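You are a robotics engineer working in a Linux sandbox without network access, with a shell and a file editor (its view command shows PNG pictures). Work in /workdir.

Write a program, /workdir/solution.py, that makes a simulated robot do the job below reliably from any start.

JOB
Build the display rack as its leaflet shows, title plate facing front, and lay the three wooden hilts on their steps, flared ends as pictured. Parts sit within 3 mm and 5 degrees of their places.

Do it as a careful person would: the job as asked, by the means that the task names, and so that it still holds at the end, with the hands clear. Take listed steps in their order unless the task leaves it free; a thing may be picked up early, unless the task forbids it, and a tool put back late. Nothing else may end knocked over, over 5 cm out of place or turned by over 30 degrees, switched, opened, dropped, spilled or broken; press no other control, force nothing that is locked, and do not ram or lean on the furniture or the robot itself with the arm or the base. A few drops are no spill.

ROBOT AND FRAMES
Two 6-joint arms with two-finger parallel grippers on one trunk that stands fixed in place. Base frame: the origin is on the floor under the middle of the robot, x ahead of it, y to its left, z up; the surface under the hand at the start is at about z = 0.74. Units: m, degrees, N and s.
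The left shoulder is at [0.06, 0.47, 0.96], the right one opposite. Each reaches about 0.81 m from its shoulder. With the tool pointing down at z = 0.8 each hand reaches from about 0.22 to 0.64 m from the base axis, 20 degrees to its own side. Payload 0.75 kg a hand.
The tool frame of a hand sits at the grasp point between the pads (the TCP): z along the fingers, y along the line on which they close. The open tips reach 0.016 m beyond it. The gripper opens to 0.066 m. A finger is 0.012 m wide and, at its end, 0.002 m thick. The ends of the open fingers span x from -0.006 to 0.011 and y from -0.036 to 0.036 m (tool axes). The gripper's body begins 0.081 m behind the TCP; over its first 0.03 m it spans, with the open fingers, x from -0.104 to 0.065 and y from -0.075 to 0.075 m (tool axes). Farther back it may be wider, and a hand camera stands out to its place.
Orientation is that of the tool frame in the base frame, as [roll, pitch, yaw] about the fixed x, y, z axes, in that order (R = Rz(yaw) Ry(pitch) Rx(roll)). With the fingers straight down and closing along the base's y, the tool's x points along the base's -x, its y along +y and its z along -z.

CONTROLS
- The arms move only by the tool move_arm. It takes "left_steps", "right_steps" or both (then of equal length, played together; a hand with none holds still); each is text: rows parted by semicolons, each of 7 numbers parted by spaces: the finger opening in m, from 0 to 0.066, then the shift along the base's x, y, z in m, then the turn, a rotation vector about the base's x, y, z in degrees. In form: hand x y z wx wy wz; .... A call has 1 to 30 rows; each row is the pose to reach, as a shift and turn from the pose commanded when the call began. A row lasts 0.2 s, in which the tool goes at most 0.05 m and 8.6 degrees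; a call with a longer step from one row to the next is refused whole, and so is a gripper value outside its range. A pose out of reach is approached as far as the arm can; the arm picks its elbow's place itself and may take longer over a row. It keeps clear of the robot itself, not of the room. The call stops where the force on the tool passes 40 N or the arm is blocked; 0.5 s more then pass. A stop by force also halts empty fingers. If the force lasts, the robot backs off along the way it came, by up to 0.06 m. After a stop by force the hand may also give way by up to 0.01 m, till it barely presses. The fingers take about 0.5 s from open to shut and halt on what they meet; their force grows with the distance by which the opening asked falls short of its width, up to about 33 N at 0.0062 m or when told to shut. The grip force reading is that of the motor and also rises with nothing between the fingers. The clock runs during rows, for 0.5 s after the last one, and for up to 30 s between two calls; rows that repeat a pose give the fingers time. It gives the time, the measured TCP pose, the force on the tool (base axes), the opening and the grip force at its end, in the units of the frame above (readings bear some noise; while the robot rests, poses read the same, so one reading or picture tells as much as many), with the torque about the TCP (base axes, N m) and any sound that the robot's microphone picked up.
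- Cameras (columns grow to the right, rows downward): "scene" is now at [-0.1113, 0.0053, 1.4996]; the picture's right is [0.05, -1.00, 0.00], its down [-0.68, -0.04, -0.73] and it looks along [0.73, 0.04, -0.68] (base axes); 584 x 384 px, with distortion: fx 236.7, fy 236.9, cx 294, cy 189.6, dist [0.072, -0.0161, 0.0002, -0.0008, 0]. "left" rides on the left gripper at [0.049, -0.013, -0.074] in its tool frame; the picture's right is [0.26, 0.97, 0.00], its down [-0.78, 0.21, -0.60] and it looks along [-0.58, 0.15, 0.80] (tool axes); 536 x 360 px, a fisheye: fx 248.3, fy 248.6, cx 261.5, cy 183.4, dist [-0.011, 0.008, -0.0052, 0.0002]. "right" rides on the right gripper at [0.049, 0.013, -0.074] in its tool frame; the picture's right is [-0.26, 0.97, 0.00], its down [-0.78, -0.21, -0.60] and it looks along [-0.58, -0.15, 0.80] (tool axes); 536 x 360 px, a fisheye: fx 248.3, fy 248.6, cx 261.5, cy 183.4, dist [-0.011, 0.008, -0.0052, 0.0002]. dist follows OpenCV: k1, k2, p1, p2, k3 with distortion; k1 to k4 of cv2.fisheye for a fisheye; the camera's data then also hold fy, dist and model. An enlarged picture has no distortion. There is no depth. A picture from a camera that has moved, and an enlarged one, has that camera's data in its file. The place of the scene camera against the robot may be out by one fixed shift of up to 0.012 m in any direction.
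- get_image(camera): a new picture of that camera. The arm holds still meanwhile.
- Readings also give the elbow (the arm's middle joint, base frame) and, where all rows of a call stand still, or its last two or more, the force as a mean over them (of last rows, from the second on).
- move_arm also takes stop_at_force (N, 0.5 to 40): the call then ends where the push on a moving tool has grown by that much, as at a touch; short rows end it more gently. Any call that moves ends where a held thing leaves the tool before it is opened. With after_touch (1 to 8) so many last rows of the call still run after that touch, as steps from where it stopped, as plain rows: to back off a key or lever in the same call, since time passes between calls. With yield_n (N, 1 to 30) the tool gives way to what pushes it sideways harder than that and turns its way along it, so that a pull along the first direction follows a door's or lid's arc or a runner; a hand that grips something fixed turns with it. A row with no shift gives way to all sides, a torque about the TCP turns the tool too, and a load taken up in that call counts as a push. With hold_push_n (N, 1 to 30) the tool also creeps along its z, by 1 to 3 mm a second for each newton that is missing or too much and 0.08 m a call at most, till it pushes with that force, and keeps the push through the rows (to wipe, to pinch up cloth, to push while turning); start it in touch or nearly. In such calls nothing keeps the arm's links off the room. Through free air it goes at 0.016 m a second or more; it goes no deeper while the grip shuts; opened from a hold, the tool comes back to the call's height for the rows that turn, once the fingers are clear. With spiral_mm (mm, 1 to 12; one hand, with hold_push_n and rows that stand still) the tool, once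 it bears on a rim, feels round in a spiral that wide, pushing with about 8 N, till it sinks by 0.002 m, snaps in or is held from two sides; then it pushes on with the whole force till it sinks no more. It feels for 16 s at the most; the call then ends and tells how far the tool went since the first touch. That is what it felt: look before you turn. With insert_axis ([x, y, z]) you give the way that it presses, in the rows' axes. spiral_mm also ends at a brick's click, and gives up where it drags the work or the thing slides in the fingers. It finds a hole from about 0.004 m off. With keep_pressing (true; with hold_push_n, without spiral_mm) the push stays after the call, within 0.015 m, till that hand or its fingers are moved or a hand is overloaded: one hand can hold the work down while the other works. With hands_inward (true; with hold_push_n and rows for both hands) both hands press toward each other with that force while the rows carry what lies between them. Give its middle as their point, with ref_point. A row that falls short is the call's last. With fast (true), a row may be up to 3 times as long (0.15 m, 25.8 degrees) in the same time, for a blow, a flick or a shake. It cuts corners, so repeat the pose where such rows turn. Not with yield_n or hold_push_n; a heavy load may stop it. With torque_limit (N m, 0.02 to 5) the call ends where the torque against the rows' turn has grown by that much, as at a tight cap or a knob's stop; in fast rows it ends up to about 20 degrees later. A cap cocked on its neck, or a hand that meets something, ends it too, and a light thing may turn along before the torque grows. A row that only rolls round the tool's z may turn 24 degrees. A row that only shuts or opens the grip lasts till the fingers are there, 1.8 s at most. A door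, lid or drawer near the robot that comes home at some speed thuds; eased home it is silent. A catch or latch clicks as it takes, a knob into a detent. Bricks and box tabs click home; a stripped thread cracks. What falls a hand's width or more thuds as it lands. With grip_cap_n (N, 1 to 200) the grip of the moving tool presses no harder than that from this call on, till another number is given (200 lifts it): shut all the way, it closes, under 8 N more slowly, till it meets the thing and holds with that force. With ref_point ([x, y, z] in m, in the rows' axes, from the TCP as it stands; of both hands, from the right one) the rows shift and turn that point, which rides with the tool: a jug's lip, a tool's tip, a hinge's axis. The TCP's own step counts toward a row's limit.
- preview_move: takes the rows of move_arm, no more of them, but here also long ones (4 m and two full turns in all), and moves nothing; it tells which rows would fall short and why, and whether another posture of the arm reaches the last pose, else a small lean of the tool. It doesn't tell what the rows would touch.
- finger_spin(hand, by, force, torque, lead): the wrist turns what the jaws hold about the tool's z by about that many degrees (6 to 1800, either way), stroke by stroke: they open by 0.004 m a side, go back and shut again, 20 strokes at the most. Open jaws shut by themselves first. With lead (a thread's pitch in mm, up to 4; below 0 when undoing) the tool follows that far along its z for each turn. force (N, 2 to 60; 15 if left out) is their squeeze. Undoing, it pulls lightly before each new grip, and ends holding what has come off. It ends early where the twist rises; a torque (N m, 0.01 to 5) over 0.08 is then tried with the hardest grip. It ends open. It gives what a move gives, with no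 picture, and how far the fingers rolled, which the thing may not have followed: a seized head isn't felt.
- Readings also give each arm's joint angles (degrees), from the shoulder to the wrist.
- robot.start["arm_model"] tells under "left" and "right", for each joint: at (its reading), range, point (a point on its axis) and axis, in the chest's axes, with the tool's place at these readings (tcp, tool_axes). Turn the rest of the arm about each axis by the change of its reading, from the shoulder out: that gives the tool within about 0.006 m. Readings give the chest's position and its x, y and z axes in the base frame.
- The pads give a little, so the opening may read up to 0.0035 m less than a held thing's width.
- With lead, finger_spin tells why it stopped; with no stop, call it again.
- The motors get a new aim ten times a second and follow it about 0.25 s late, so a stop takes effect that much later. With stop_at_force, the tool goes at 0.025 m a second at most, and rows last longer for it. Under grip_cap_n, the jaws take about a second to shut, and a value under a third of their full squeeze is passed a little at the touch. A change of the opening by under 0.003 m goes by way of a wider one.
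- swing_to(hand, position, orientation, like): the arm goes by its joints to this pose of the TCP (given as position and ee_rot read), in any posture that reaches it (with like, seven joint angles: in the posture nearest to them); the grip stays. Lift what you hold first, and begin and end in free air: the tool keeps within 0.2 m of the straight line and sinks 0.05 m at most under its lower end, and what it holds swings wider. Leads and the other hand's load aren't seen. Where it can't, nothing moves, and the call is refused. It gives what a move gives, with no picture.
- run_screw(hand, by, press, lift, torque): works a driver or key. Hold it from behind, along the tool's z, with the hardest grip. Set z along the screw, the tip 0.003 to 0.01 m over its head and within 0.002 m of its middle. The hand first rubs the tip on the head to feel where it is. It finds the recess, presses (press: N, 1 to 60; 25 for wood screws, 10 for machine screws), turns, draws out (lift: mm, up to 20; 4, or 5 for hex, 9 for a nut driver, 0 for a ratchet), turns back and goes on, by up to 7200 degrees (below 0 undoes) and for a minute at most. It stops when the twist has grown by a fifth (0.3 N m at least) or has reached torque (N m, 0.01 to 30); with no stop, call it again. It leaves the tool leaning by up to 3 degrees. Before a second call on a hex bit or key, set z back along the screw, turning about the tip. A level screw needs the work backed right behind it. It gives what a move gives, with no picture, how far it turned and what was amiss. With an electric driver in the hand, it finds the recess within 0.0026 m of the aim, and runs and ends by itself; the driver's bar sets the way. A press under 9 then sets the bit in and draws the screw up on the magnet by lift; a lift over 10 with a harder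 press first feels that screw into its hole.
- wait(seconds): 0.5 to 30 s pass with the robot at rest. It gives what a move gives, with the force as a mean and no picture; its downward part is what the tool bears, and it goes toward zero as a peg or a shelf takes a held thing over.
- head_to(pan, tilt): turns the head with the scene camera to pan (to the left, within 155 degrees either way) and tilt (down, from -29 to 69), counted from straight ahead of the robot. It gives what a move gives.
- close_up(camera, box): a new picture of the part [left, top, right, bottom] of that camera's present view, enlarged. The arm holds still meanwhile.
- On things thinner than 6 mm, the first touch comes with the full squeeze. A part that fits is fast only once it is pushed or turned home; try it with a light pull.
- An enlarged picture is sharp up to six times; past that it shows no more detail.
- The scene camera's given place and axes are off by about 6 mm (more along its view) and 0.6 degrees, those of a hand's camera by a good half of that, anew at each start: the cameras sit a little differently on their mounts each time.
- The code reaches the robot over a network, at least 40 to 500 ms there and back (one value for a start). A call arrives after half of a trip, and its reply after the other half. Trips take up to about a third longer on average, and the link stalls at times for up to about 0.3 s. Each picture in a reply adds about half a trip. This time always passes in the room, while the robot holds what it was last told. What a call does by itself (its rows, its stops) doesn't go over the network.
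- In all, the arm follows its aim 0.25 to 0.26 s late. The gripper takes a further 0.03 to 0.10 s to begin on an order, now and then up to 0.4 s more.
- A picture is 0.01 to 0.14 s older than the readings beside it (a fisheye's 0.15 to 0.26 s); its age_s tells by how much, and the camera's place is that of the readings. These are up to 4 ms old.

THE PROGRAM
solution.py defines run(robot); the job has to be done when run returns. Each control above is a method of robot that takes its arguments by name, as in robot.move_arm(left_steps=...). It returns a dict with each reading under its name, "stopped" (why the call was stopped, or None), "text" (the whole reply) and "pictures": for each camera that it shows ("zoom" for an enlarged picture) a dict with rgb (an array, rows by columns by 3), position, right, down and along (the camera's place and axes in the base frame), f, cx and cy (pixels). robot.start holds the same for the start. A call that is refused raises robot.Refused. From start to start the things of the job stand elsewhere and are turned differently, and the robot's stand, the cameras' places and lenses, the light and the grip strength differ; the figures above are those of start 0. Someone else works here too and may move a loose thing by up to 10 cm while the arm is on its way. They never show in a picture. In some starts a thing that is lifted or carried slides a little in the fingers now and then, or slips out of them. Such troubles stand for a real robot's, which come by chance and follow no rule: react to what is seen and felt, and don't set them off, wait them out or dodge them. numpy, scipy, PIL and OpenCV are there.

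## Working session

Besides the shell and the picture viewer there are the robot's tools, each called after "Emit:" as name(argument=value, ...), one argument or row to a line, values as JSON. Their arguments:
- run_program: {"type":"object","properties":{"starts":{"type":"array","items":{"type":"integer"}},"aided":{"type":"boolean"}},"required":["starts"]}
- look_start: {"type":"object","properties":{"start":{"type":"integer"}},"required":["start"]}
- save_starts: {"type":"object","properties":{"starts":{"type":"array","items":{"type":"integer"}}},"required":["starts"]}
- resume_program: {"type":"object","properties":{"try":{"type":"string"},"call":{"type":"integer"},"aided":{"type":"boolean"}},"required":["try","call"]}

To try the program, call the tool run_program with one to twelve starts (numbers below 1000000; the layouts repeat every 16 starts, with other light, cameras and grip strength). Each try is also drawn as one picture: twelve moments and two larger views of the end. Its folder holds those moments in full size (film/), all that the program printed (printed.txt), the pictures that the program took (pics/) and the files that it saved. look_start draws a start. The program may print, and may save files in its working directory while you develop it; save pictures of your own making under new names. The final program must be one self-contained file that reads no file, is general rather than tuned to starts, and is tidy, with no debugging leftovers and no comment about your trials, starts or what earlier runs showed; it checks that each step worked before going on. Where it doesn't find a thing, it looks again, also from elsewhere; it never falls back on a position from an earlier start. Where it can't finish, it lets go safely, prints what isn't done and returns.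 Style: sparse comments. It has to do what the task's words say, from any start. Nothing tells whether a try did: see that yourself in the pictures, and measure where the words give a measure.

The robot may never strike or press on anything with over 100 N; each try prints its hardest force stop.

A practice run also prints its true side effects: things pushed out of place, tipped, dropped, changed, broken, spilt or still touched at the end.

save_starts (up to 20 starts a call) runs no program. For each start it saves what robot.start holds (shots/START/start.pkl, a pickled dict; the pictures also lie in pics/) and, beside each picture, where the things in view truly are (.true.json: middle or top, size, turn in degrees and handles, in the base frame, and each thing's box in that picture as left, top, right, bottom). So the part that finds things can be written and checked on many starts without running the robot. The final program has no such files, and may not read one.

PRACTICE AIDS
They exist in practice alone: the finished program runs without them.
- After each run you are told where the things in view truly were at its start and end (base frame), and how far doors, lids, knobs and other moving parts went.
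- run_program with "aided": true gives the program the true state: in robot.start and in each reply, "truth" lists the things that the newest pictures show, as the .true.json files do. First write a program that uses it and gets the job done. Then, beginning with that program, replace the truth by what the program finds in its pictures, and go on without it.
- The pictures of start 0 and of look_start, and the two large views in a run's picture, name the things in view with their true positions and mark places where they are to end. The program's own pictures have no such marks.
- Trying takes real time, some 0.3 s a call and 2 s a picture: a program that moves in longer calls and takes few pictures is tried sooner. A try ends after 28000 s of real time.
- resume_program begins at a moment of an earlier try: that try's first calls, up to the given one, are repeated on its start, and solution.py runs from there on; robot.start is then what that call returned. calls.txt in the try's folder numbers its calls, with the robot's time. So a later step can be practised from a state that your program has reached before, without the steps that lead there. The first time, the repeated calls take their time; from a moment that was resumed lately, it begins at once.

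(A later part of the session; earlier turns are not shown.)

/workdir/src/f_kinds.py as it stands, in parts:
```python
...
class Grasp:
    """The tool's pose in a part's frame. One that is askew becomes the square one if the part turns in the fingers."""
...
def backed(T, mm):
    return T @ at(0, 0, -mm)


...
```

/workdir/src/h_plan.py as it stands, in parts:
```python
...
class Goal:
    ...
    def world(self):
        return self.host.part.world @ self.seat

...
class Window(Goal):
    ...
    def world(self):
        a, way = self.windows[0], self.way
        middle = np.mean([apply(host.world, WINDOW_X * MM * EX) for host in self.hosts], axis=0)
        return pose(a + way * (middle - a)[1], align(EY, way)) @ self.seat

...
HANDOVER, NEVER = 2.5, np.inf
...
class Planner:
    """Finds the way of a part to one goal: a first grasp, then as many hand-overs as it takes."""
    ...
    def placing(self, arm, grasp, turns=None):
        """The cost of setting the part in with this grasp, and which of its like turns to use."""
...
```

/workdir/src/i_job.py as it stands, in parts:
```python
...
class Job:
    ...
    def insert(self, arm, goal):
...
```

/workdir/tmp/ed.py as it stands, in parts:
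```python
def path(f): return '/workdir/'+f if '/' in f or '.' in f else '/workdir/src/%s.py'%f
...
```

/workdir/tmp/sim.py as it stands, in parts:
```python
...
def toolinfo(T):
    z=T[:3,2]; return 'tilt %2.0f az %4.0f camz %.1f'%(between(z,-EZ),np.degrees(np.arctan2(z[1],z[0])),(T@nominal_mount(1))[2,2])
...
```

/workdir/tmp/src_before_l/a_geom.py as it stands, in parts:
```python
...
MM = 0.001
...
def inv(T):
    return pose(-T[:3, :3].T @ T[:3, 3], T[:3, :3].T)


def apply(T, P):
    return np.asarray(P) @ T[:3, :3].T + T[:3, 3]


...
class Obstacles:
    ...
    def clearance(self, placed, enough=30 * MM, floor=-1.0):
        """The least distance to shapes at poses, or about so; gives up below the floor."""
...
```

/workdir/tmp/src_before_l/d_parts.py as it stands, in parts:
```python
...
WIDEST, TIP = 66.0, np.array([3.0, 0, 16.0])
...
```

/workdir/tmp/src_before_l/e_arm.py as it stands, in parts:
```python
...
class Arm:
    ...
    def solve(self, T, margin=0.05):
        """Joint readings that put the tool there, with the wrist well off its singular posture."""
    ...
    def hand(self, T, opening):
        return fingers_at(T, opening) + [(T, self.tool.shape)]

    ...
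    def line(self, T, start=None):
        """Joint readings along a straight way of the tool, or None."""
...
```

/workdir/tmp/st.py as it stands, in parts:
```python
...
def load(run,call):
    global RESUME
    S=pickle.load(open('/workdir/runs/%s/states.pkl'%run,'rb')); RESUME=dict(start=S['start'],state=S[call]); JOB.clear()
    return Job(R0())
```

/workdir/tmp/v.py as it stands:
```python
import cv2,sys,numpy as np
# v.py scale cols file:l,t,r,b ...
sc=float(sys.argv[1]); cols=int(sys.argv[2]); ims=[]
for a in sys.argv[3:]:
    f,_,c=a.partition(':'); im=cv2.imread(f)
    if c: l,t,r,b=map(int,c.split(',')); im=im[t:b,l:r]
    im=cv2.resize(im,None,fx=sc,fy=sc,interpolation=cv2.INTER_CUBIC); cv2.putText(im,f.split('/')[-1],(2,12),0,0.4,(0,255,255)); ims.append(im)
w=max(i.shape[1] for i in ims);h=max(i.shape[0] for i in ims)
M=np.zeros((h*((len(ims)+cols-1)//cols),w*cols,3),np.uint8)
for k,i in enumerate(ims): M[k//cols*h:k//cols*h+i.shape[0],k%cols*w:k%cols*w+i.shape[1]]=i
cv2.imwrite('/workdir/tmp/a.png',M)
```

```bash
cd /workdir; for r in 9 25; do sed -n '/===== left saddle of step 3/,/===== left saddle of step 2/p' runs/033_start$r/trace.txt | grep -E 'close|TROUB|set_in|shifted' | cut -c1-150; echo; done;  sed -n '/===== right peg/,/===== right saddle/p' runs/033_start25/trace.txt | grep -E 'close|TROUB|set_in|shifted|hand_over' | cut -c1-150; sed -n '/===== brown hilt/,$p' runs/033_start25/trace.txt | grep -v '^  look'| cut -c1-170 | head -14
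```

```text
 close_on 622 left saddle tilt  1 az  -92 camz -0.8 at [18. -5. 10.] w 20.2 centre [-20.2 449.5  -3.6]
   closed 627 width 19.4 off [-0.44  0.56 -1.9   0.07 -0.11  0.15]
    shifted in hand m0.66 [-2.4  0.3  0.7  0.6  1.1  1.3]
 close_on 637 right saddle tilt 46 az  102 camz -0.6 at [-14.   0.   7.] w 16 centre [-237.8   34.1  139.5]
   closed 641 width 14.9 off [ 0.6   0.14  0.84  0.17 -0.06 -0.33]
 close_on 652 left saddle tilt 64 az -116 camz -0.1 at [14.  0.  7.] w 16 centre [-238.9   37.2  140. ]
   closed 657 width 15.1 off [-0.99 -0.42 -2.24  0.06  0.2  -0.14]
 close_on 671 right saddle tilt 54 az  111 camz -0.9 at [-14.   0.   7.] w 16 centre [-236.2   34.2  148.9]
   closed 676 width 15.1 off [-3.39  0.22 -2.73 -0.28  0.53 -0.68]
 close_on 689 left saddle tilt 61 az -108 camz -0.7 at [14.  0.  7.] w 16 centre [-231.4   30.4  145.8]
   closed 693 width 15.0 off [-0.01 -0.39 -0.19 -0.04 -0.1   0.2 ]
    shifted in hand m0.36 [ 0.5  0.1  4.7 -1.4  6.7  0.5]
    shifted in hand m0.58 [ 2.7  0.6 -1.9  0.2 -3.9  0.1]
 close_on 708 right saddle tilt 63 az  115 camz -0.8 at [-14.   0.   7.] w 16 centre [-238.2   38.8  138. ]
   closed 712 width 14.8 off [ 1.21  1.56 -0.43  0.28 -0.01 -0.31]
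 close_on 723 left saddle tilt 63 az -115 camz -0.1 at [14.  0.  7.] w 16 centre [-238.7   36.8  138.8]
   closed 728 width 15.0 off [-0.36 -0.36 -0.31 -0.19 -0.4  -0.35]
 set_in 734 left saddle of step 3 left tilt 74 az   -0 camz 0.3 [ 48.  68.  39. -84.  46. 102.]

 close_on 681 left saddle tilt  1 az  -88 camz -0.8 at [18. -5. 10.] w 20.2 centre [-20.6 449.6  -4.2]
 TROUBLE 688 the saddle wasn't caught [24.8, 33.8]
   closed 688 width 33.8 off [-1.12  1.22 46.55  0.12 -0.25 -0.12]
 close_on 693 left saddle tilt  3 az  105 camz -0.8 at [18. -5. 10.] w 20.2 centre [-20.6 455.3  -1.5]
   closed 697 width 18.7 off [-0.08 -0.53 -1.36 -0.06  0.06 -0.11]
 close_on 708 right saddle tilt 60 az   85 camz -0.9 at [-14.   0.   7.] w 16 centre [-247.1   30.3  145.4]
   closed 712 width 15.0 off [-0.2   0.69  1.33  0.39 -0.14 -0.06]
 close_on 725 left saddle tilt 81 az  -80 camz -0.6 at [14.  0.  7.] w 16 centre [-264.2   29.   144.7]
   closed 729 width 14.9 off [ 0.17 -0.79  0.55 -0.22  0.15  0.03]
    shifted in hand m0.65 [-0.3  0.5  2.4 -0.  -1.1 -0.5]
 close_on 742 right saddle tilt 54 az  115 camz -0.9 at [-14.   0.   7.] w 16 centre [-257.7   28.7  144. ]
   closed 746 width 14.8 off [ 1.14 -0.13 -1.35  0.21 -0.13 -0.14]
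 close_on 759 left saddle tilt 62 az -110 camz -0.7 at [14.  0.  7.] w 16 centre [-260.5   26.8  139.6]
   closed 764 width 14.9 off [-0.64 -0.34 -2.01  0.25  0.3  -0.16]
    shifted in hand m0.29 [ 0.2  0.2  1.9 -0.4 -0.1  0.6]
 set_in 770 left saddle of step 3 left tilt 75 az   -1 camz 0.4 [ 48.  68.  39. -86.  46. 105.]

 close_on 489 left peg tilt 44 az   43 camz -1.0 at [ 1.  1. 52.] w 14.8 centre [-137.5  307.    30.6]
   closed 493 width 13.3 off [ 1.11  0.39 -0.16  0.13  0.06 -0.17]
 hand_over 496 [-292.   22.  114.] tilt 66 az -117 camz -0.5
 TROUBLE 506 the peg wasn't caught [25.0, 13.3]
 hand_over 506 [-293.   21.  114.] tilt 66 az -116 camz -0.5
    shifted in hand m0.34 [-1.6 -0.9 -0.3 -0.4  0.5 -0.1]
 TROUBLE 517 the peg wasn't caught [25.0, 13.3]
 close_on 539 left peg tilt 44 az   41 camz -1.0 at [ 1.  1. 52.] w 14.8 centre [-123.8  314.    30.6]
   closed 543 width 13.3 off [ 1.77 -0.54 -0.06  0.01 -0.13  0.02]
 hand_over 546 [-292.   22.  113.] tilt 66 az -116 camz -0.5
 TROUBLE 557 the peg wasn't caught [25.0, 13.3]
 hand_over 557 [-288.   16.  110.] tilt 69 az -109 camz -0.6
 close_on 566 right peg tilt 67 az  111 camz 0.2 at [-1. -1. 36.] w 11.3 centre [-273.1   22.8  134.5]
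   closed 570 width 11.6 off [ 0.22 -0.44  0.52  0.05  0.03  0.05]
 set_in 576 right peg right tilt 76 az   60 camz 0.4 [  18.   57.   71.  112.   43. -127.]
 close_on 605 left peg tilt 60 az   25 camz -0.9 at [ 1.  0. 36.] w 11.3 centre [-112.8  200.3   29.6]
   closed 609 width 11.4 off [ 0.87  0.52 -0.01  0.05  0.   -0.06]
 set_in 612 left peg left tilt 61 az  -60 camz -0.9 [ 27.  61.  50.  70.  31. 100.]
===== brown hilt 883
-- state 883 brown hilt t=1496
  hunt 0.1s []
 close_on 890 right brown hilt tilt 46 az   86 camz -1.0 at [-0. -4. -7.] w 33 centre [-122.1 -309.6   25.8]
   prod inch 894 want -0.39 got [-0.41  2.18 -0.49]
   closed 895 width 28.9 off [-0.41  1.85 -1.54  0.21  0.16 -0.26]
-- state 898 brown hilt t=1525
 set_in 898 brown hilt right tilt 60 az   53 camz -0.6 [30. 59. 46. 50. 25. 69.]
    shifted in hand m0.69 [ 1.  -1.7  1.  -2.3 -1.5  0.3]
   PUSH 907 h -7.0->-8.4 aim [0. 0. 0.] plan [ 0.4 -1.7  0. ] err [ 0.7 -1.8  0. ] rot [-0.3  0.2 -0.1] F [-4. -1.  2.]
   PUSH 911 h -7.0->-9.1 aim [0. 0. 0.] plan [-0.3 -0.3  0. ] err [ 1.1 -1.5  0. ] rot [-0.3  0.1 -0.4] F [-3. -2.  1.]
   PUSH 915 h -7.0->-8.7 aim [0. 0. 0.] plan [-0.1 -0.   0. ] err [ 0.9 -0.4  0. ] rot [-0.5  0.2 -0.6] F [-11.  -6.   2.]
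   result [ 0.1   0.56 -0.69 -0.08 -0.01 -0.54] merit 0.60
 inspect 924 brown hilt
```

```bash
cd /workdir; rm -f tmp/a.png; ./py tmp/v.py 0.8 1 runs/033_start9/o_0890.jpg runs/033_start9/o_0896.jpg runs/033_start25/o_0502.jpg 2>&1 | tail -1; ls runs/033_start25/o_05[0-1]*; grep -E '^ *(88[6-9]|89[0-6]) ' runs/033_start9/calls.txt | cut -c1-260; sed -n '/hand_over 496/,/TROUBLE 517/p;/hand_over 546/,/set_in 576/p' runs/033_start25/trace.txt | cut -c1-170;  sed -n '/hand_over 468/,/close_on 487/p' runs/033_start9/trace.txt | cut -c1-170
```

```text
runs/033_start25/o_0502.jpg
runs/033_start25/o_0504.jpg
runs/033_start25/o_0510.jpg
runs/033_start25/o_0513.jpg
runs/033_start25/o_0515.jpg
886 1461.2 s get_image
887 1463.6 s move_arm
888 1463.8 s close_up
889 1464.0 s close_up
890 1464.4 s get_image
891 1466.2 s move_arm
892 1467.5 s move_arm
893 1468.9 s move_arm
894 1469.0 s close_up
895 1469.2 s close_up
896 1469.6 s get_image
 hand_over 496 [-292.   22.  114.] tilt 66 az -117 camz -0.5
  look 499 l q0.46/43 cam [ 1.9 -0.8  1.9] | peg m0.28 0.41/27 [-0.  -0.2  0.  -0.8  0.1 -0. ]
  look 502 r q0.48/127 cam [-0.5 -0.3  1.3] | peg m0.25 0.36/57 [ 2.   0.5 -1.   0.3  0.3  0. ]
  look 504 r q0.42/89 cam [-0.2  0.5  1. ] | peg m0.22 0.31/53 [ 0.1  0.4 -0.3  0.  -0.1  0. ]
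 TROUBLE 506 the peg wasn't caught [25.0, 13.3]
-- state 506 right peg t=821
 hand_over 506 [-293.   21.  114.] tilt 66 az -116 camz -0.5
  look 510 l q0.49/46 cam [ 3.2 -0.8  1.3] | peg m0.27 0.39/24 [-1.3 -0.8 -0.5 -0.5  0.6 -0.1]
    shifted in hand m0.34 [-1.6 -0.9 -0.3 -0.4  0.5 -0.1]
  look 513 r q0.49/133 cam [-0.6 -0.1  1.1] | peg m0.27 0.38/61 [ 0.3  0.1  0.7  0.3 -0.5  0. ]
  look 515 r q0.40/90 cam [-0.1  0.8  1.1] | peg m0.22 0.31/57 [ 0.3  0.4 -0.3  0.1  0.   0. ]
 TROUBLE 517 the peg wasn't caught [25.0, 13.3]
 hand_over 546 [-292.   22.  113.] tilt 66 az -116 camz -0.5
  look 549 l q0.50/40 cam [ 0.7 -0.7  0.4] | peg m0.31 0.45/24 [-0.1 -0.4 -0.  -0.2  0.2  0. ]
  look 552 r q0.49/124 cam [-0.2 -0.2  0.9] | peg m0.25 0.36/58 [ 0.6  0.3 -0.5  0.3  0.3  0. ]
  look 555 r q0.41/91 cam [-0.2  0.7  1.4] | peg m0.23 0.32/57 [ 0.4  0.5 -0.4  0.2 -0.1 -0. ]
 TROUBLE 557 the peg wasn't caught [25.0, 13.3]
-- state 557 right peg t=933
 hand_over 557 [-288.   16.  110.] tilt 69 az -109 camz -0.6
  look 561 l q0.52/84 cam [ 0.5 -0.   2.3] | peg m0.40 0.40/25 [-0.6 -0.7 -0.2 -0.7  0.1 -0. ]
  look 563 r q0.52/482 cam [ 0.7 -0.9 -1.1] | peg m0.46 0.46/64 [ 0.1  0.9  2.3  1.   0.1 -0. ]
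  look 566 r q0.51/474 cam [ 0.2 -1.5  0.4] | peg m0.51 0.51/80 [ 2.2  0.8 -0.3 -0.   1.  -0. ]
 close_on 566 right peg tilt 67 az  111 camz 0.2 at [-1. -1. 36.] w 11.3 centre [-273.1   22.8  134.5]
   closed 570 width 11.6 off [ 0.22 -0.44  0.52  0.05  0.03  0.05]
  look 576 r q0.54/549 cam [ 0.6 -0.9 -0.2] | peg m0.66 0.66/72 [ 0.5  0.4  0.8  0.4 -0.4  0. ]
-- state 576 right peg t=970
 set_in 576 right peg right tilt 76 az   60 camz 0.4 [  18.   57.   71.  112.   43. -127.]
 hand_over 468 [-263.   56.  112.] tilt 64 az -121 camz -0.1
  look 471 l q0.79/198 cam [-0.4  0.3  1.3] | peg m0.80 0.80/71 [-0.5 -0.3 -0.2 -0.5  0.7  0.1]
  look 474 r q0.67/247 cam [ 0.7  0.9 -0.3] | peg m0.56 0.56/33 [ 0.7  1.2  0.2 -1.1 -0.8 -0. ]
  look 476 r q0.67/201 cam [0.4 0.6 0.3] | peg m0.28 0.40/25 [-0.1 -1.   0.2  0.9  0.1  0. ]
 TROUBLE 478 the peg wasn't caught [28.8, 11.7]
-- state 478 left peg t=808
 hand_over 478 [-264.   55.  110.] tilt 63 az -121 camz -0.1
  look 482 l q0.74/189 cam [ 2.2 -1.7 -0.4] | peg m0.79 0.79/71 [-0.5 -0.3 -0.4 -0.   0.8  0.1]
  look 484 r q0.67/599 cam [-1.7  0.1 -1.8] | peg m0.57 0.57/58 [ 1.3 -0.9  0.6  0.3 -0.7  0. ]
  look 487 r q0.68/589 cam [ 0.  -0.2 -0. ] | peg m0.65 0.65/65 [ 0.2  0.3  0.4  0.4 -0.2  0. ]
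 close_on 487 right peg tilt 66 az  117 camz 0.2 at [-0.  0. 52.] w 14.8 centre [-248.    38.1  134.7]
```

View /workdir/tmp/a.png

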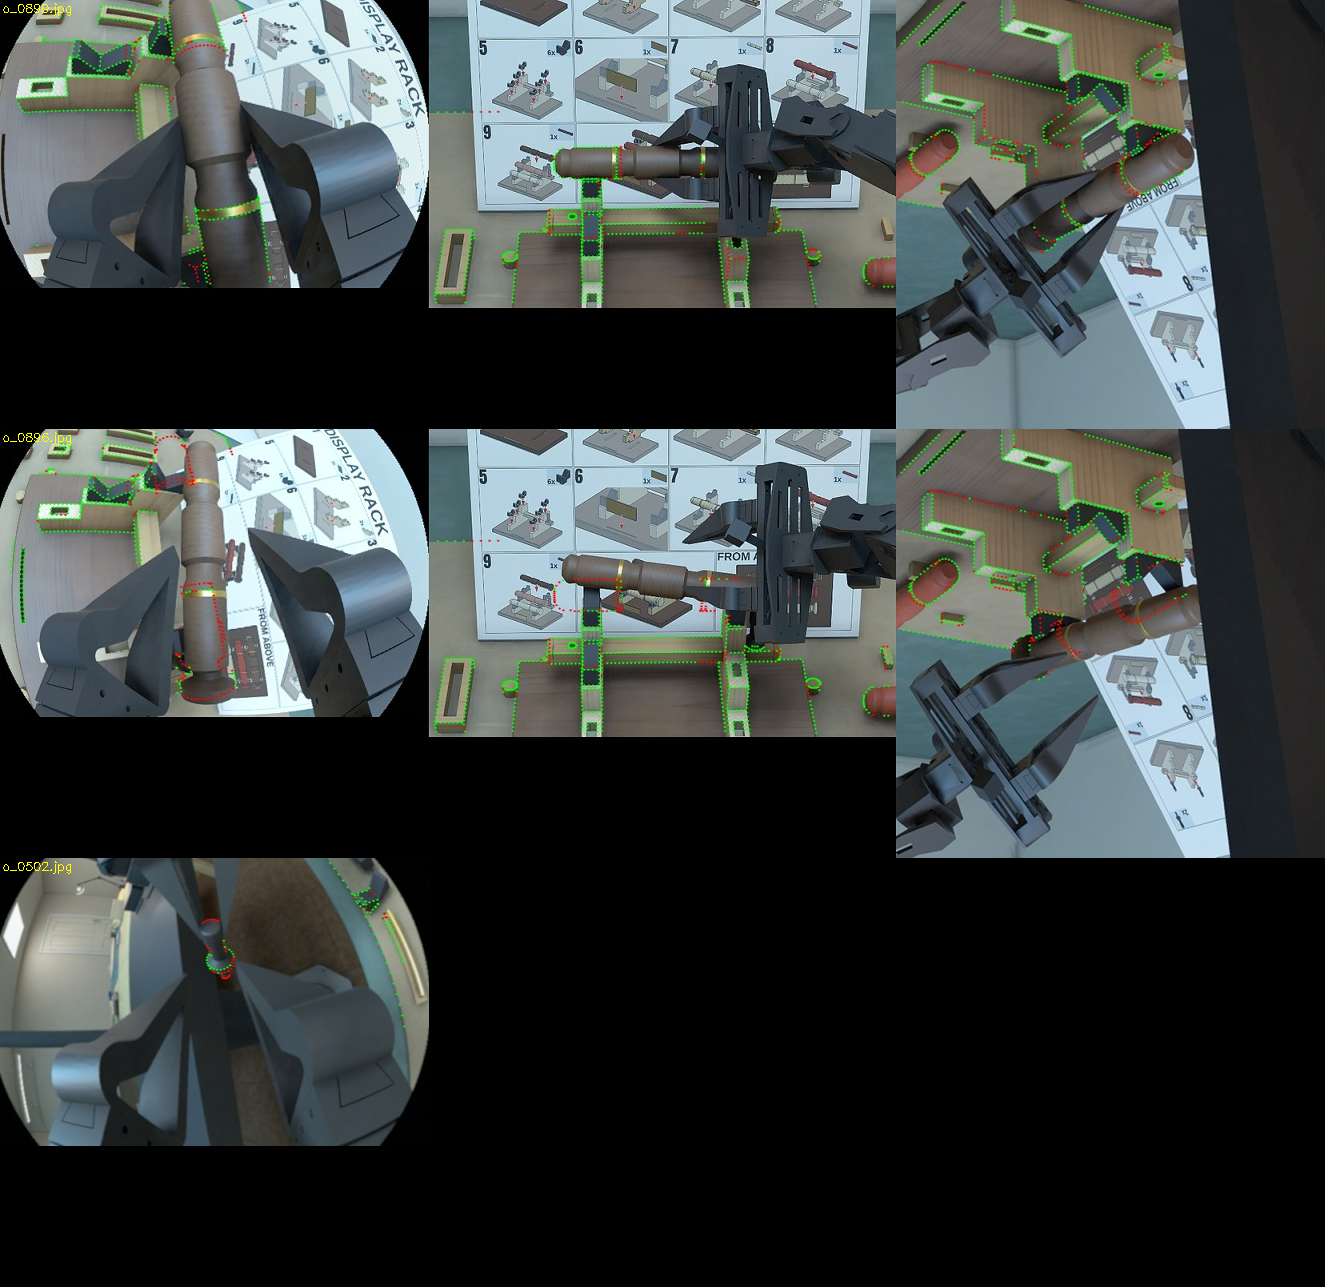

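```bash
cd /workdir; cat src/g_find.py | sed -n 85,276p; cat tmp/st.py
```

```text
        super().__init__(T, None, kind.shape, kind.name)
        self.kind, self.placed, self.merit, self.misses = kind, False, 0.0, []
        self.loosen(sigma)

    @property
    def centre(self):
        return apply(self.world, self.kind.centre)

    def near(self, other, distance):
        return np.linalg.norm(self.centre - other.centre) < distance

    def loosen(self, sigma):
        """A prior about the part's middle, in the kit's axes."""
        return self.expect(carried(sigma, shifted(self.world, -self.centre)))

    def repeats(self, T):
        """A cost for trying a grasp that is like one that failed."""
        return 3 * sum(gap(T, M)[1] < 25 for M in self.misses)

    def rate(self, fit):
        """The merit, from 0 to 1, tells how well the edges and the colour bear the pose out."""
        marks, self.merit = [m for m in fit.marks if m.thing is self], 0.0
        if marks:
            quality, count = fit.quality(self)
            whole = sum(len(Marks(m.view, self, [self])) for m in marks)
            alike = np.concatenate([np.maximum(*(self.kind.likeness(m.colours(2 * s * MM), m.view.mat) for s in SIDES))
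                                    for m in marks])
            colour = max(2.0 * alike.mean(), 0.7 * (self.parent is not None))
            self.merit = quality * min(1, 2.5 * count / max(whole, 1), colour, count / 25)
        return self.merit


class Bench:
    """What is known of the things on the table, in the kit's frame."""

    def __init__(self, robot):
        self.robot, self.kinds = robot, sorts()
        self.mat, self.room = Frame(shape=mat_shape()), Frame(shape=room_shape())
        self.plinth = Frame(shape=plinth_shape())
        self.plinth.play = spread([0.4, 0.4, 0.02], [0.01, 0.01, 0.1])
        self.parts, self.refuted, self.head, self.whole = [], [], None, None

    @property
    def things(self):
        return [self.mat, self.plinth] + self.parts

    @property
    def blockers(self):
        return self.things + [self.room]

    def obstacles(self, without=(), more=()):
        return Obstacles(solids_of([(t.world, t.shape) for t in self.blockers if t not in without] + list(more)))

    def loose(self, kind):
        return [p for p in self.parts if p.kind is kind and not p.placed]

    def missing(self, kind):
        return kind.count - sum(p.kind is kind for p in self.parts)

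    def lose(self, part):
        self.parts.remove(part)
        part.kind.last_seen = part.centre

    def forget(self, parts):
        """Drops parts that may have been imagined. It takes a better fit to believe in them again."""
        self.parts = [p for p in self.parts if p not in parts]
        self.refuted += parts

    def balance(self, views):
        """Notes the mat's colour in views from one eye."""
        P = grid((-0.17, -0.42), (0.29, 0.41), 0.02) + EZ * MM
        P = P[~hidden(views[0].frame.world[:3, 3], P, self.blockers + views[0].bystanders)]
        seen = np.vstack([lookup(v.image, uv)[v.inside(uv)] for v in views for uv in [v.project(P)]])
        for view in views:
            view.mat = np.median(seen if len(seen) > 10 else view.image.reshape(-1, 3), axis=0)

    def zooms(self, view, P):
        """Enlarged pictures from the head that cover these points."""
        uv = view.project(P)
        uv = uv[view.inside(uv)]
        tile, low, high = view.size * 0.58 * view.f[0] / view.size[0], uv.min(0), uv.max(0)
        counts = np.maximum(np.ceil(((high - low) / tile - 0.1) / 0.9), 1).astype(int)
        last = np.clip(high - tile, 0, view.size - tile)
        corners = map(np.array, itertools.product(*map(np.linspace, np.minimum(low, last), last, counts)))
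        corners = [c for c in corners if ((uv >= c) & (uv < c + tile)).all(1).sum() > 3]
        boxes = [np.r_[c, c + tile].astype(int).tolist() for c in corners]
        return [View(self.robot.close_up(camera="scene", box=box)["pictures"]["zoom"], view.frame) for box in boxes]

    def close_up(self, point, bystanders):
        """The sharpest picture from the head round this point."""
        reply = self.robot.close_up(camera="scene", box=self.whole.box(point))
        view = View(reply["pictures"]["zoom"], self.head.expect(spread(0.5, 0.04)))
        view.bystanders = bystanders
        return view

    def find_kit(self):
        """Fixes the kit's frame. Returns the pose of the robot's base in it."""
        kit = Shape(0)
        kit.rows, kit.solids = self.mat.shape.rows[:8] + self.plinth.shape.rows, self.plinth.shape.solids
        kit = Kind("kit", 1, kit, None, [], [], [])
        for pan, tilt in ((0, 47), (0, 40), (15, 52), (-15, 52)):
            self.robot.head_to(pan=pan, tilt=tilt)
            picture = self.robot.get_image(camera="scene")["pictures"]["scene"]
            guess = shifted(camera_pose(picture), [-0.5, 0, -0.752])
            self.head = Frame(guess)
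            self.whole = View(picture, self.head)
            plan = Overhead([self.whole], (-0.55, -0.75), (0.6, 0.75), 0.004)
            plan.prepare(plan.seen)
            poses = [at(0, 0, 0, yaw) for yaw in np.arange(-12, 13, 2)]
            for _, T in plan.proposals(kit, poses, grid((-0.21, -0.21), (0.21, 0.21), 0.14), 0.072)[:8]:
                self.head.T = inv(T) @ guess
                placing = carried(spread([4, 4, 2], [0.2, 0.2, 1.5]), self.head.T)
                self.head.expect(np.diag(spread(6, 0.6) ** 2) + placing)
                if Fit([self.whole], self.things, self.things, [self.head]).search().refine().quality()[0] > 0.42:
                    return self.head.T @ inv(camera_pose(picture))
        raise Trouble("the plinth is nowhere to be seen")

    def photograph(self, bystanders):
        views = self.zooms(self.whole, grid(*AREA, 0.04))
        for view in views:
            view.bystanders = bystanders
        self.head.expect(4 * self.head.cov + np.diag(spread(0.5, 0.05) ** 2))
        Fit(views, self.things, self.blockers, [self.head]).search(2).refine()
        self.balance(views)
        return views

    def supported(self, kind, T, eye):
        """The pose moved along the line of sight onto the plinth, the mat or the table."""
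        centre = apply(T, kind.centre)
        for level, thing in ((PLINTH_TOP, self.plinth), (0.0, self.mat), (TABLE, None)):
            move = (centre - eye) * level * MM / (centre[2] - eye[2])
            under = (centre + move) * [1, 1, 0] + EZ * (level - 1) * MM
            if thing is None or thing.shape.solids[0].distance(under) < 0:
                return shifted(T, move)

    def perched(self, kind, T, eye):
        """The pose moved up the line of sight till it is clear of what it may have fallen on."""
        obstacles, up = self.obstacles(), unit(eye - apply(T, kind.centre))
        poses = (shifted(T, mm * MM * up) for mm in range(0, 52, 4))
        return next((P for P in poses if obstacles.clearance([(P, kind.shape)], 0.0, -3 * MM) > -3 * MM), T)

    def examine(self, kind, T, views, sigma):
        part = Part(kind, T, sigma)
        part.rate(Fit(views, [part], self.blockers + [part], [part]).search(2, 400).refine((2.0, 0.9)))
        if part.merit > 0.45:
            afloat = self.obstacles().clearance([(part.world, part.shape)])
            part.merit -= 0.02 * max(afloat / MM - 3, 0)
        return part

    def overlaps(self, part):
        others = Obstacles(solids_of((p.world, p.shape) for p in self.parts + [self.plinth]))
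        twin = any(p.near(part, 12 * MM) for p in self.parts)
        printed = self.room.shape.solids[-1].distance(part.centre) < 2 * MM
        return twin or printed or (part.merit < 0.76 and others.clearance([(part.world, part.shape)], 0.0) < -3 * MM)

    def candidates(self, kind, views, area, downs, sigma):
        """Fitted guesses at parts of this kind in the area that lie with one of these sides down."""
        border = kind.radius + 0.06
        plan = Overhead(views, area[0] - border, area[1] + border, kind.pitch)
        known = [p for p in self.parts if p.kind.colour == kind.colour] + views[0].bystanders
        plan.prepare(kind.likeness(plan.image, views[0].mat) * plan.showing(known))
        step = np.clip(0.16 * plan.eye[2], 0.05, 0.12)
        proposals = plan.proposals(kind, kind.rests(downs), grid(*area, step), step / 2)
        found, tried, most = [], [], 14 + 5 * self.missing(kind)
        for score, T in proposals:
            T = self.supported(kind, T, plan.eye)
            centre = apply(T, kind.centre)
            rivals = sum(np.linalg.norm(centre - c) < 0.6 * kind.radius for c in tried)
            if score > max(0.22, 0.55 * proposals[0][0]) and rivals < 3 + len(downs) // 3 and len(tried) < most:
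                tried.append(centre)
                T = self.perched(kind, T, plan.eye) if sigma is TUMBLED else T
                found.append(self.examine(kind, T, views, sigma))
        return found

    def hunt(self, kinds, views, area=AREA, thorough=False, enough=0.6):
        """Adds the missing parts of these kinds, and those that could be taken for them, that the views show."""
        kinds = [k for k in self.kinds if any(k.colour == other.colour for other in kinds)]
        self.adopt([self.examine(k, T, views, spread([1, 1, 0.4], [0.4, 0.4, 1]))
                    for k in kinds if self.missing(k) for T in k.homes], max(enough, 0.6))
        found = []
        for kind in filter(self.missing, kinds):
            found += self.candidates(kind, views, area, kind.downs if thorough else kind.downs[:2], FLAT)
        self.adopt(found, max(enough, 0.7) if thorough else enough)
        for kind in filter(self.missing, kinds) if thorough else ():
            found += self.candidates(kind, views, area, kind.downs + kind.leanings(), TUMBLED)
        self.adopt(found, enough)

    def adopt(self, found, enough):
        for part in sorted(found, key=lambda p: -p.merit):
            doubted = sum(p.kind is part.kind and p.near(part, 15 * MM) for p in self.refuted)
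            if part.merit > enough + 0.1 * doubted and self.missing(part.kind) and not self.overlaps(part):
                self.parts.append(part)
"""load(run,call): a Job restored from a debug run's state"""
from dev import *
import types
os.makedirs('/workdir/tmp/smoke',exist_ok=True); _cwd=os.getcwd(); os.chdir('/workdir/tmp/smoke'); exec(open('/workdir/exp/debug.py').read()); os.chdir(_cwd)
class R0:
    Refused=KeyError; n=0; t=0
def load(run,call):
    global RESUME
    S=pickle.load(open('/workdir/runs/%s/states.pkl'%run,'rb')); RESUME=dict(start=S['start'],state=S[call]); JOB.clear()
    return Job(R0())
```

```bash
cd /workdir; grep -n "^FALLEN\|^TUMBLED\|^FLAT\|FALLEN" src/*.py; cat > tmp/t7.py <<'E'
import sys,re,time; sys.path.insert(0,'tmp')
from st import *
L=pickle.load(open('runs/033_start9/log.pkl','rb'))
for n,name,k,o in L:
    if n in(887,891,892,893): print(n,[np.array(r.split(),float).round(3).tolist() for r in k['right_steps'].split(';')][-1:],len(k['right_steps'].split(';')),o['right_position'],o['right_joint angles'],o['right_grip_width'],o['right_contact_force'])
for run,n in(('033_start9',834),('033_start25',898),('033_start9',821)):
    j=load(run,n); g=j.goals[-1]; arm=j.arms[-1]; P=Planner(j.bench,j.arms,g); print(run,n)
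    grs=[Grasp(inv(arm.held.world)@arm.tool.world,arm.width+1)] if arm.held else g.kind.grasps
    for a in [arm] if arm.held else j.arms.values():
     for gr in grs:
      for S in g.kind.turns:
        c=P.placing(a,gr,[S])[0]; T=g.world@S@gr.T
        if c<(NEVER if arm.held else 22): print('  %s %.1f'%(a.name,c),(apply(gr.T,TIP*MM)*1000).round(),toolinfo(T),np.degrees(a.solve(T,0)).round(),'room %.1f'%(P.scene.clearance(a.hand(T,gr.opening-4))*1000),[a.line(backed(T,d),T) is not None for d in(45,25)],'yz %.2f'%T[2,1])
j=load('033_start9',496); g=j.goals[4]; arm=j.arms[1]; P=Planner(j.bench,j.arms,g)
for gr in g.kind.grasps:
    c,S=P.placing(arm,gr)
    if c<NEVER: T=g.world@S@gr.T; print('peg %.1f'%c,(apply(gr.T,TIP*MM)*1000).round(),toolinfo(T),np.degrees(arm.solve(T,0)).round(),'room %.1f'%(P.scene.clearance(arm.hand(T,gr.opening-4))*1000))
E
./py tmp/t7.py; ls runs/033_start9/pics | sed -n '1,3p'; ls runs/033_start9/pics | grep -E '^(90[1-7])'
```

```text
src/g_find.py:79:FLAT, TUMBLED, FALLEN = spread([2, 2, 0.4], [0.4, 0.4, 5]), spread(5, 7), spread([3, 7, 3], 4)
src/i_job.py:152:        bench.adopt([bench.examine(kind, goal.world, views, FALLEN)], 0.55)
887 [[0.0, -0.003, 0.001, -0.008, 0.0, 0.0, 0.0]] 1 [0.6661, -0.0464, 0.8923] [29.2, 58.6, 0.0, 46.2, 54.5, 26.9, 65.0] 0.0289 [3.0, 0.9, 1.1]
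891 [[0.0, 0.007, -0.003, 0.015, 0.613, -1.267, -0.529]] 1 [0.6707, -0.0449, 0.9039] [29.3, 58.8, 0.0, 44.1, 52.5, 27.2, 67.3] 0.0289 [-11.3, -6.0, 0.7]
892 [[0.039, 0.0, 0.0, 0.0, 0.0, 0.0, 0.0]] 2 [0.6708, -0.0437, 0.9059] [29.2, 59.0, 0.0, 43.2, 51.8, 28.0, 67.6] 0.0392 [-11.5, -6.1, 1.1]
893 [[0.039, -0.018, -0.033, 0.041, 0.112, -1.498, -0.102]] 4 [0.6528, -0.0757, 0.9333] [27.4, 47.9, 0.0, 59.9, 63.0, 25.7, 54.3] 0.0385 [11.6, 6.7, -2.9]
033_start9 834
  right 2.1 [ -0.  -5. -10.] tilt 60 az   56 camz -0.6 [29. 59. 45. 54. 28. 66.] room 7.4 [True, True] yz 0.71
  right 2.6 [ -0.  -5. -10.] tilt 69 az   50 camz -0.4 [30. 57. 56. 95. 17. 14.] room 6.5 [True, True] yz 0.87
033_start25 898
  right 2.1 [ -1.  -9. -11.] tilt 60 az   53 camz -0.6 [30. 59. 46. 50. 25. 69.] room 8.3 [True, True] yz 0.71
  right 2.9 [ -1.  -9. -11.] tilt 69 az   48 camz -0.3 [31. 56. 57. 98. 14. 12.] room 5.7 [True, True] yz 0.87
033_start9 821
  right 4.6 [ 9.  0. -5.] tilt 90 az   15 camz -0.2 [  43.   65.   55. -132.   39.   54.] room 10.9 [True, True] yz -1.00
  right 3.1 [ 9.  0. -5.] tilt 61 az   17 camz -0.4 [ 41.  59.  46. -54.  25. -15.] room 24.8 [True, True] yz -0.87
  right 3.8 [ 9.  0. -5.] tilt 76 az   15 camz -0.3 [  42.   60.   54. -106.   26.   33.] room 19.0 [True, True] yz -0.97
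  right 3.3 [ 8.  0. -7.] tilt 52 az   39 camz -0.4 [ 34.  59.  41.   9.  27. -70.] room 21.4 [True, True] yz -0.71
  right 5.7 [ 8.  0. -7.] tilt 77 az   31 camz -0.3 [  37.   56.   62. -158.   16.   82.] room 2.2 [True, True] yz -0.97
  right 4.1 [ 6.  0. -9.] tilt 60 az   55 camz -0.2 [  30.   59.   45.   52.   27. -112.] room 8.3 [True, True] yz -0.71
  right 2.1 [-6.  0. -9.] tilt 60 az   55 camz -0.6 [29. 59. 45. 52. 27. 68.] room 8.2 [True, True] yz 0.71
  right 2.7 [-6.  0. -9.] tilt 69 az   49 camz -0.4 [31. 57. 56. 95. 16. 15.] room 6.3 [True, True] yz 0.87
  right 2.2 [-8.  0. -8.] tilt 52 az   39 camz -0.6 [ 34.  59.  42.   9.  27. 110.] room 21.7 [True, True] yz 0.71
  right 2.9 [-9.  0. -5.] tilt 61 az   17 camz -0.3 [ 41.  58.  47. -55.  25. 167.] room 23.8 [False, True] yz 0.87
  right 2.3 [-9.  0. -5.] tilt 76 az   15 camz -0.1 [  42.   59.   55. -106.   27. -146.] room 14.2 [True, True] yz 0.97
  right 3.7 [-9.  0. -5.] tilt 90 az   15 camz 0.2 [  43.   64.   55. -133.   39. -125.] room 10.3 [True, True] yz 1.00
  right 9.9 [ 7.  0. 23.] tilt 90 az   -0 camz -0.2 [  45.   68.   48. -113.   50.   38.] room 12.5 [True, True] yz -1.00
  right 7.6 [ 7.  0. 23.] tilt 60 az   -0 camz -0.5 [ 43.  63.  37. -57.  44. -13.] room 22.5 [True, True] yz -0.87
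  right 8.0 [ 7.  0. 23.] tilt 75 az   -0 camz -0.4 [ 45.  63.  47. -89.  42.  18.] room 18.0 [True, True] yz -0.97
  right 7.0 [ 7.  0. 21.] tilt 47 az   21 camz -0.5 [ 37.  58.  39. -19.  37. -45.] room 18.4 [True, True] yz -0.71
  right 7.2 [ 7.  0. 21.] tilt 61 az   17 camz -0.4 [ 39.  54.  56. -62.  21.  -6.] room 17.0 [True, True] yz -0.87
  right 7.7 [ 7.  0. 21.] tilt 76 az   15 camz -0.3 [  40.   55.   63. -116.   26.   43.] room 10.6 [True, True] yz -0.97
  right 7.2 [ 6.  0. 20.] tilt 52 az   39 camz -0.4 [ 32.  54.  51.  14.  23. -77.] room 11.8 [True, True] yz -0.71
  right 11.1 [ 6.  0. 20.] tilt 77 az   31 camz -0.3 [  35.   53.   69. -168.   19.   91.] room 1.0 [True, True] yz -0.97
  right 9.8 [ 5.  0. 18.] tilt 52 az   63 camz -0.2 [ 26.  63.  33.  42.  46. -92.] room 7.7 [True, True] yz -0.50
  right 8.0 [ 5.  0. 18.] tilt 60 az   55 camz -0.2 [  27.   55.   53.   60.   27. -122.] room 7.0 [True, True] yz -0.71
  right 17.7 [ 3.  0. 17.] tilt 64 az   74 camz 0.0 [  22.   69.   29.   64.   52. -109.] room 3.9 [True, True] yz -0.50
  right 8.0 [-5.  0. 18.] tilt 52 az   63 camz -0.8 [26. 63. 34. 42. 45. 88.] room 4.6 [True, True] yz 0.50
  right 8.9 [-5.  0. 18.] tilt 60 az   55 camz -0.6 [27. 55. 53. 60. 27. 58.] room 3.5 [True, True] yz 0.71
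  right 5.9 [-6.  0. 19.] tilt 52 az   39 camz -0.6 [ 32.  53.  52.  14.  23. 103.] room 8.6 [True, True] yz 0.71
  right 9.1 [-6.  0. 19.] tilt 77 az   31 camz -0.1 [  35.   53.   70. -168.   19.  -89.] room 1.0 [True, True] yz 0.97
  right 6.1 [-7.  0. 21.] tilt 47 az   21 camz -0.5 [ 37.  58.  41. -19.  37. 136.] room 15.5 [True, True] yz 0.71
  right 5.9 [-7.  0. 21.] tilt 76 az   15 camz -0.1 [  40.   55.   64. -116.   27. -136.] room 8.7 [True, True] yz 0.97
  right 6.9 [-7.  0. 23.] tilt 60 az   -0 camz -0.3 [ 43.  62.  39. -58.  44. 168.] room 18.9 [True, True] yz 0.87
  right 6.4 [-7.  0. 23.] tilt 75 az   -0 camz -0.1 [  45.   62.   49.  -90.   42. -161.] room 16.5 [True, True] yz 0.97
  right 8.6 [-7.  0. 23.] tilt 90 az   -0 camz 0.2 [  45.   67.   49. -113.   50. -141.] room 7.5 [True, True] yz 1.00
peg 57.9 [-4.  0. 35.] tilt 75 az  -60 camz 0.4 [  26.   64.   54.  106.   35. -116.] room -0.6
000_left.json
000_left.png
000_right.json
901_right.json
901_right.png
903_zoom.json
903_zoom.png
904_zoom.json
904_zoom.png
905_right.json
905_right.png
907_zoom.json
907_zoom.png
```

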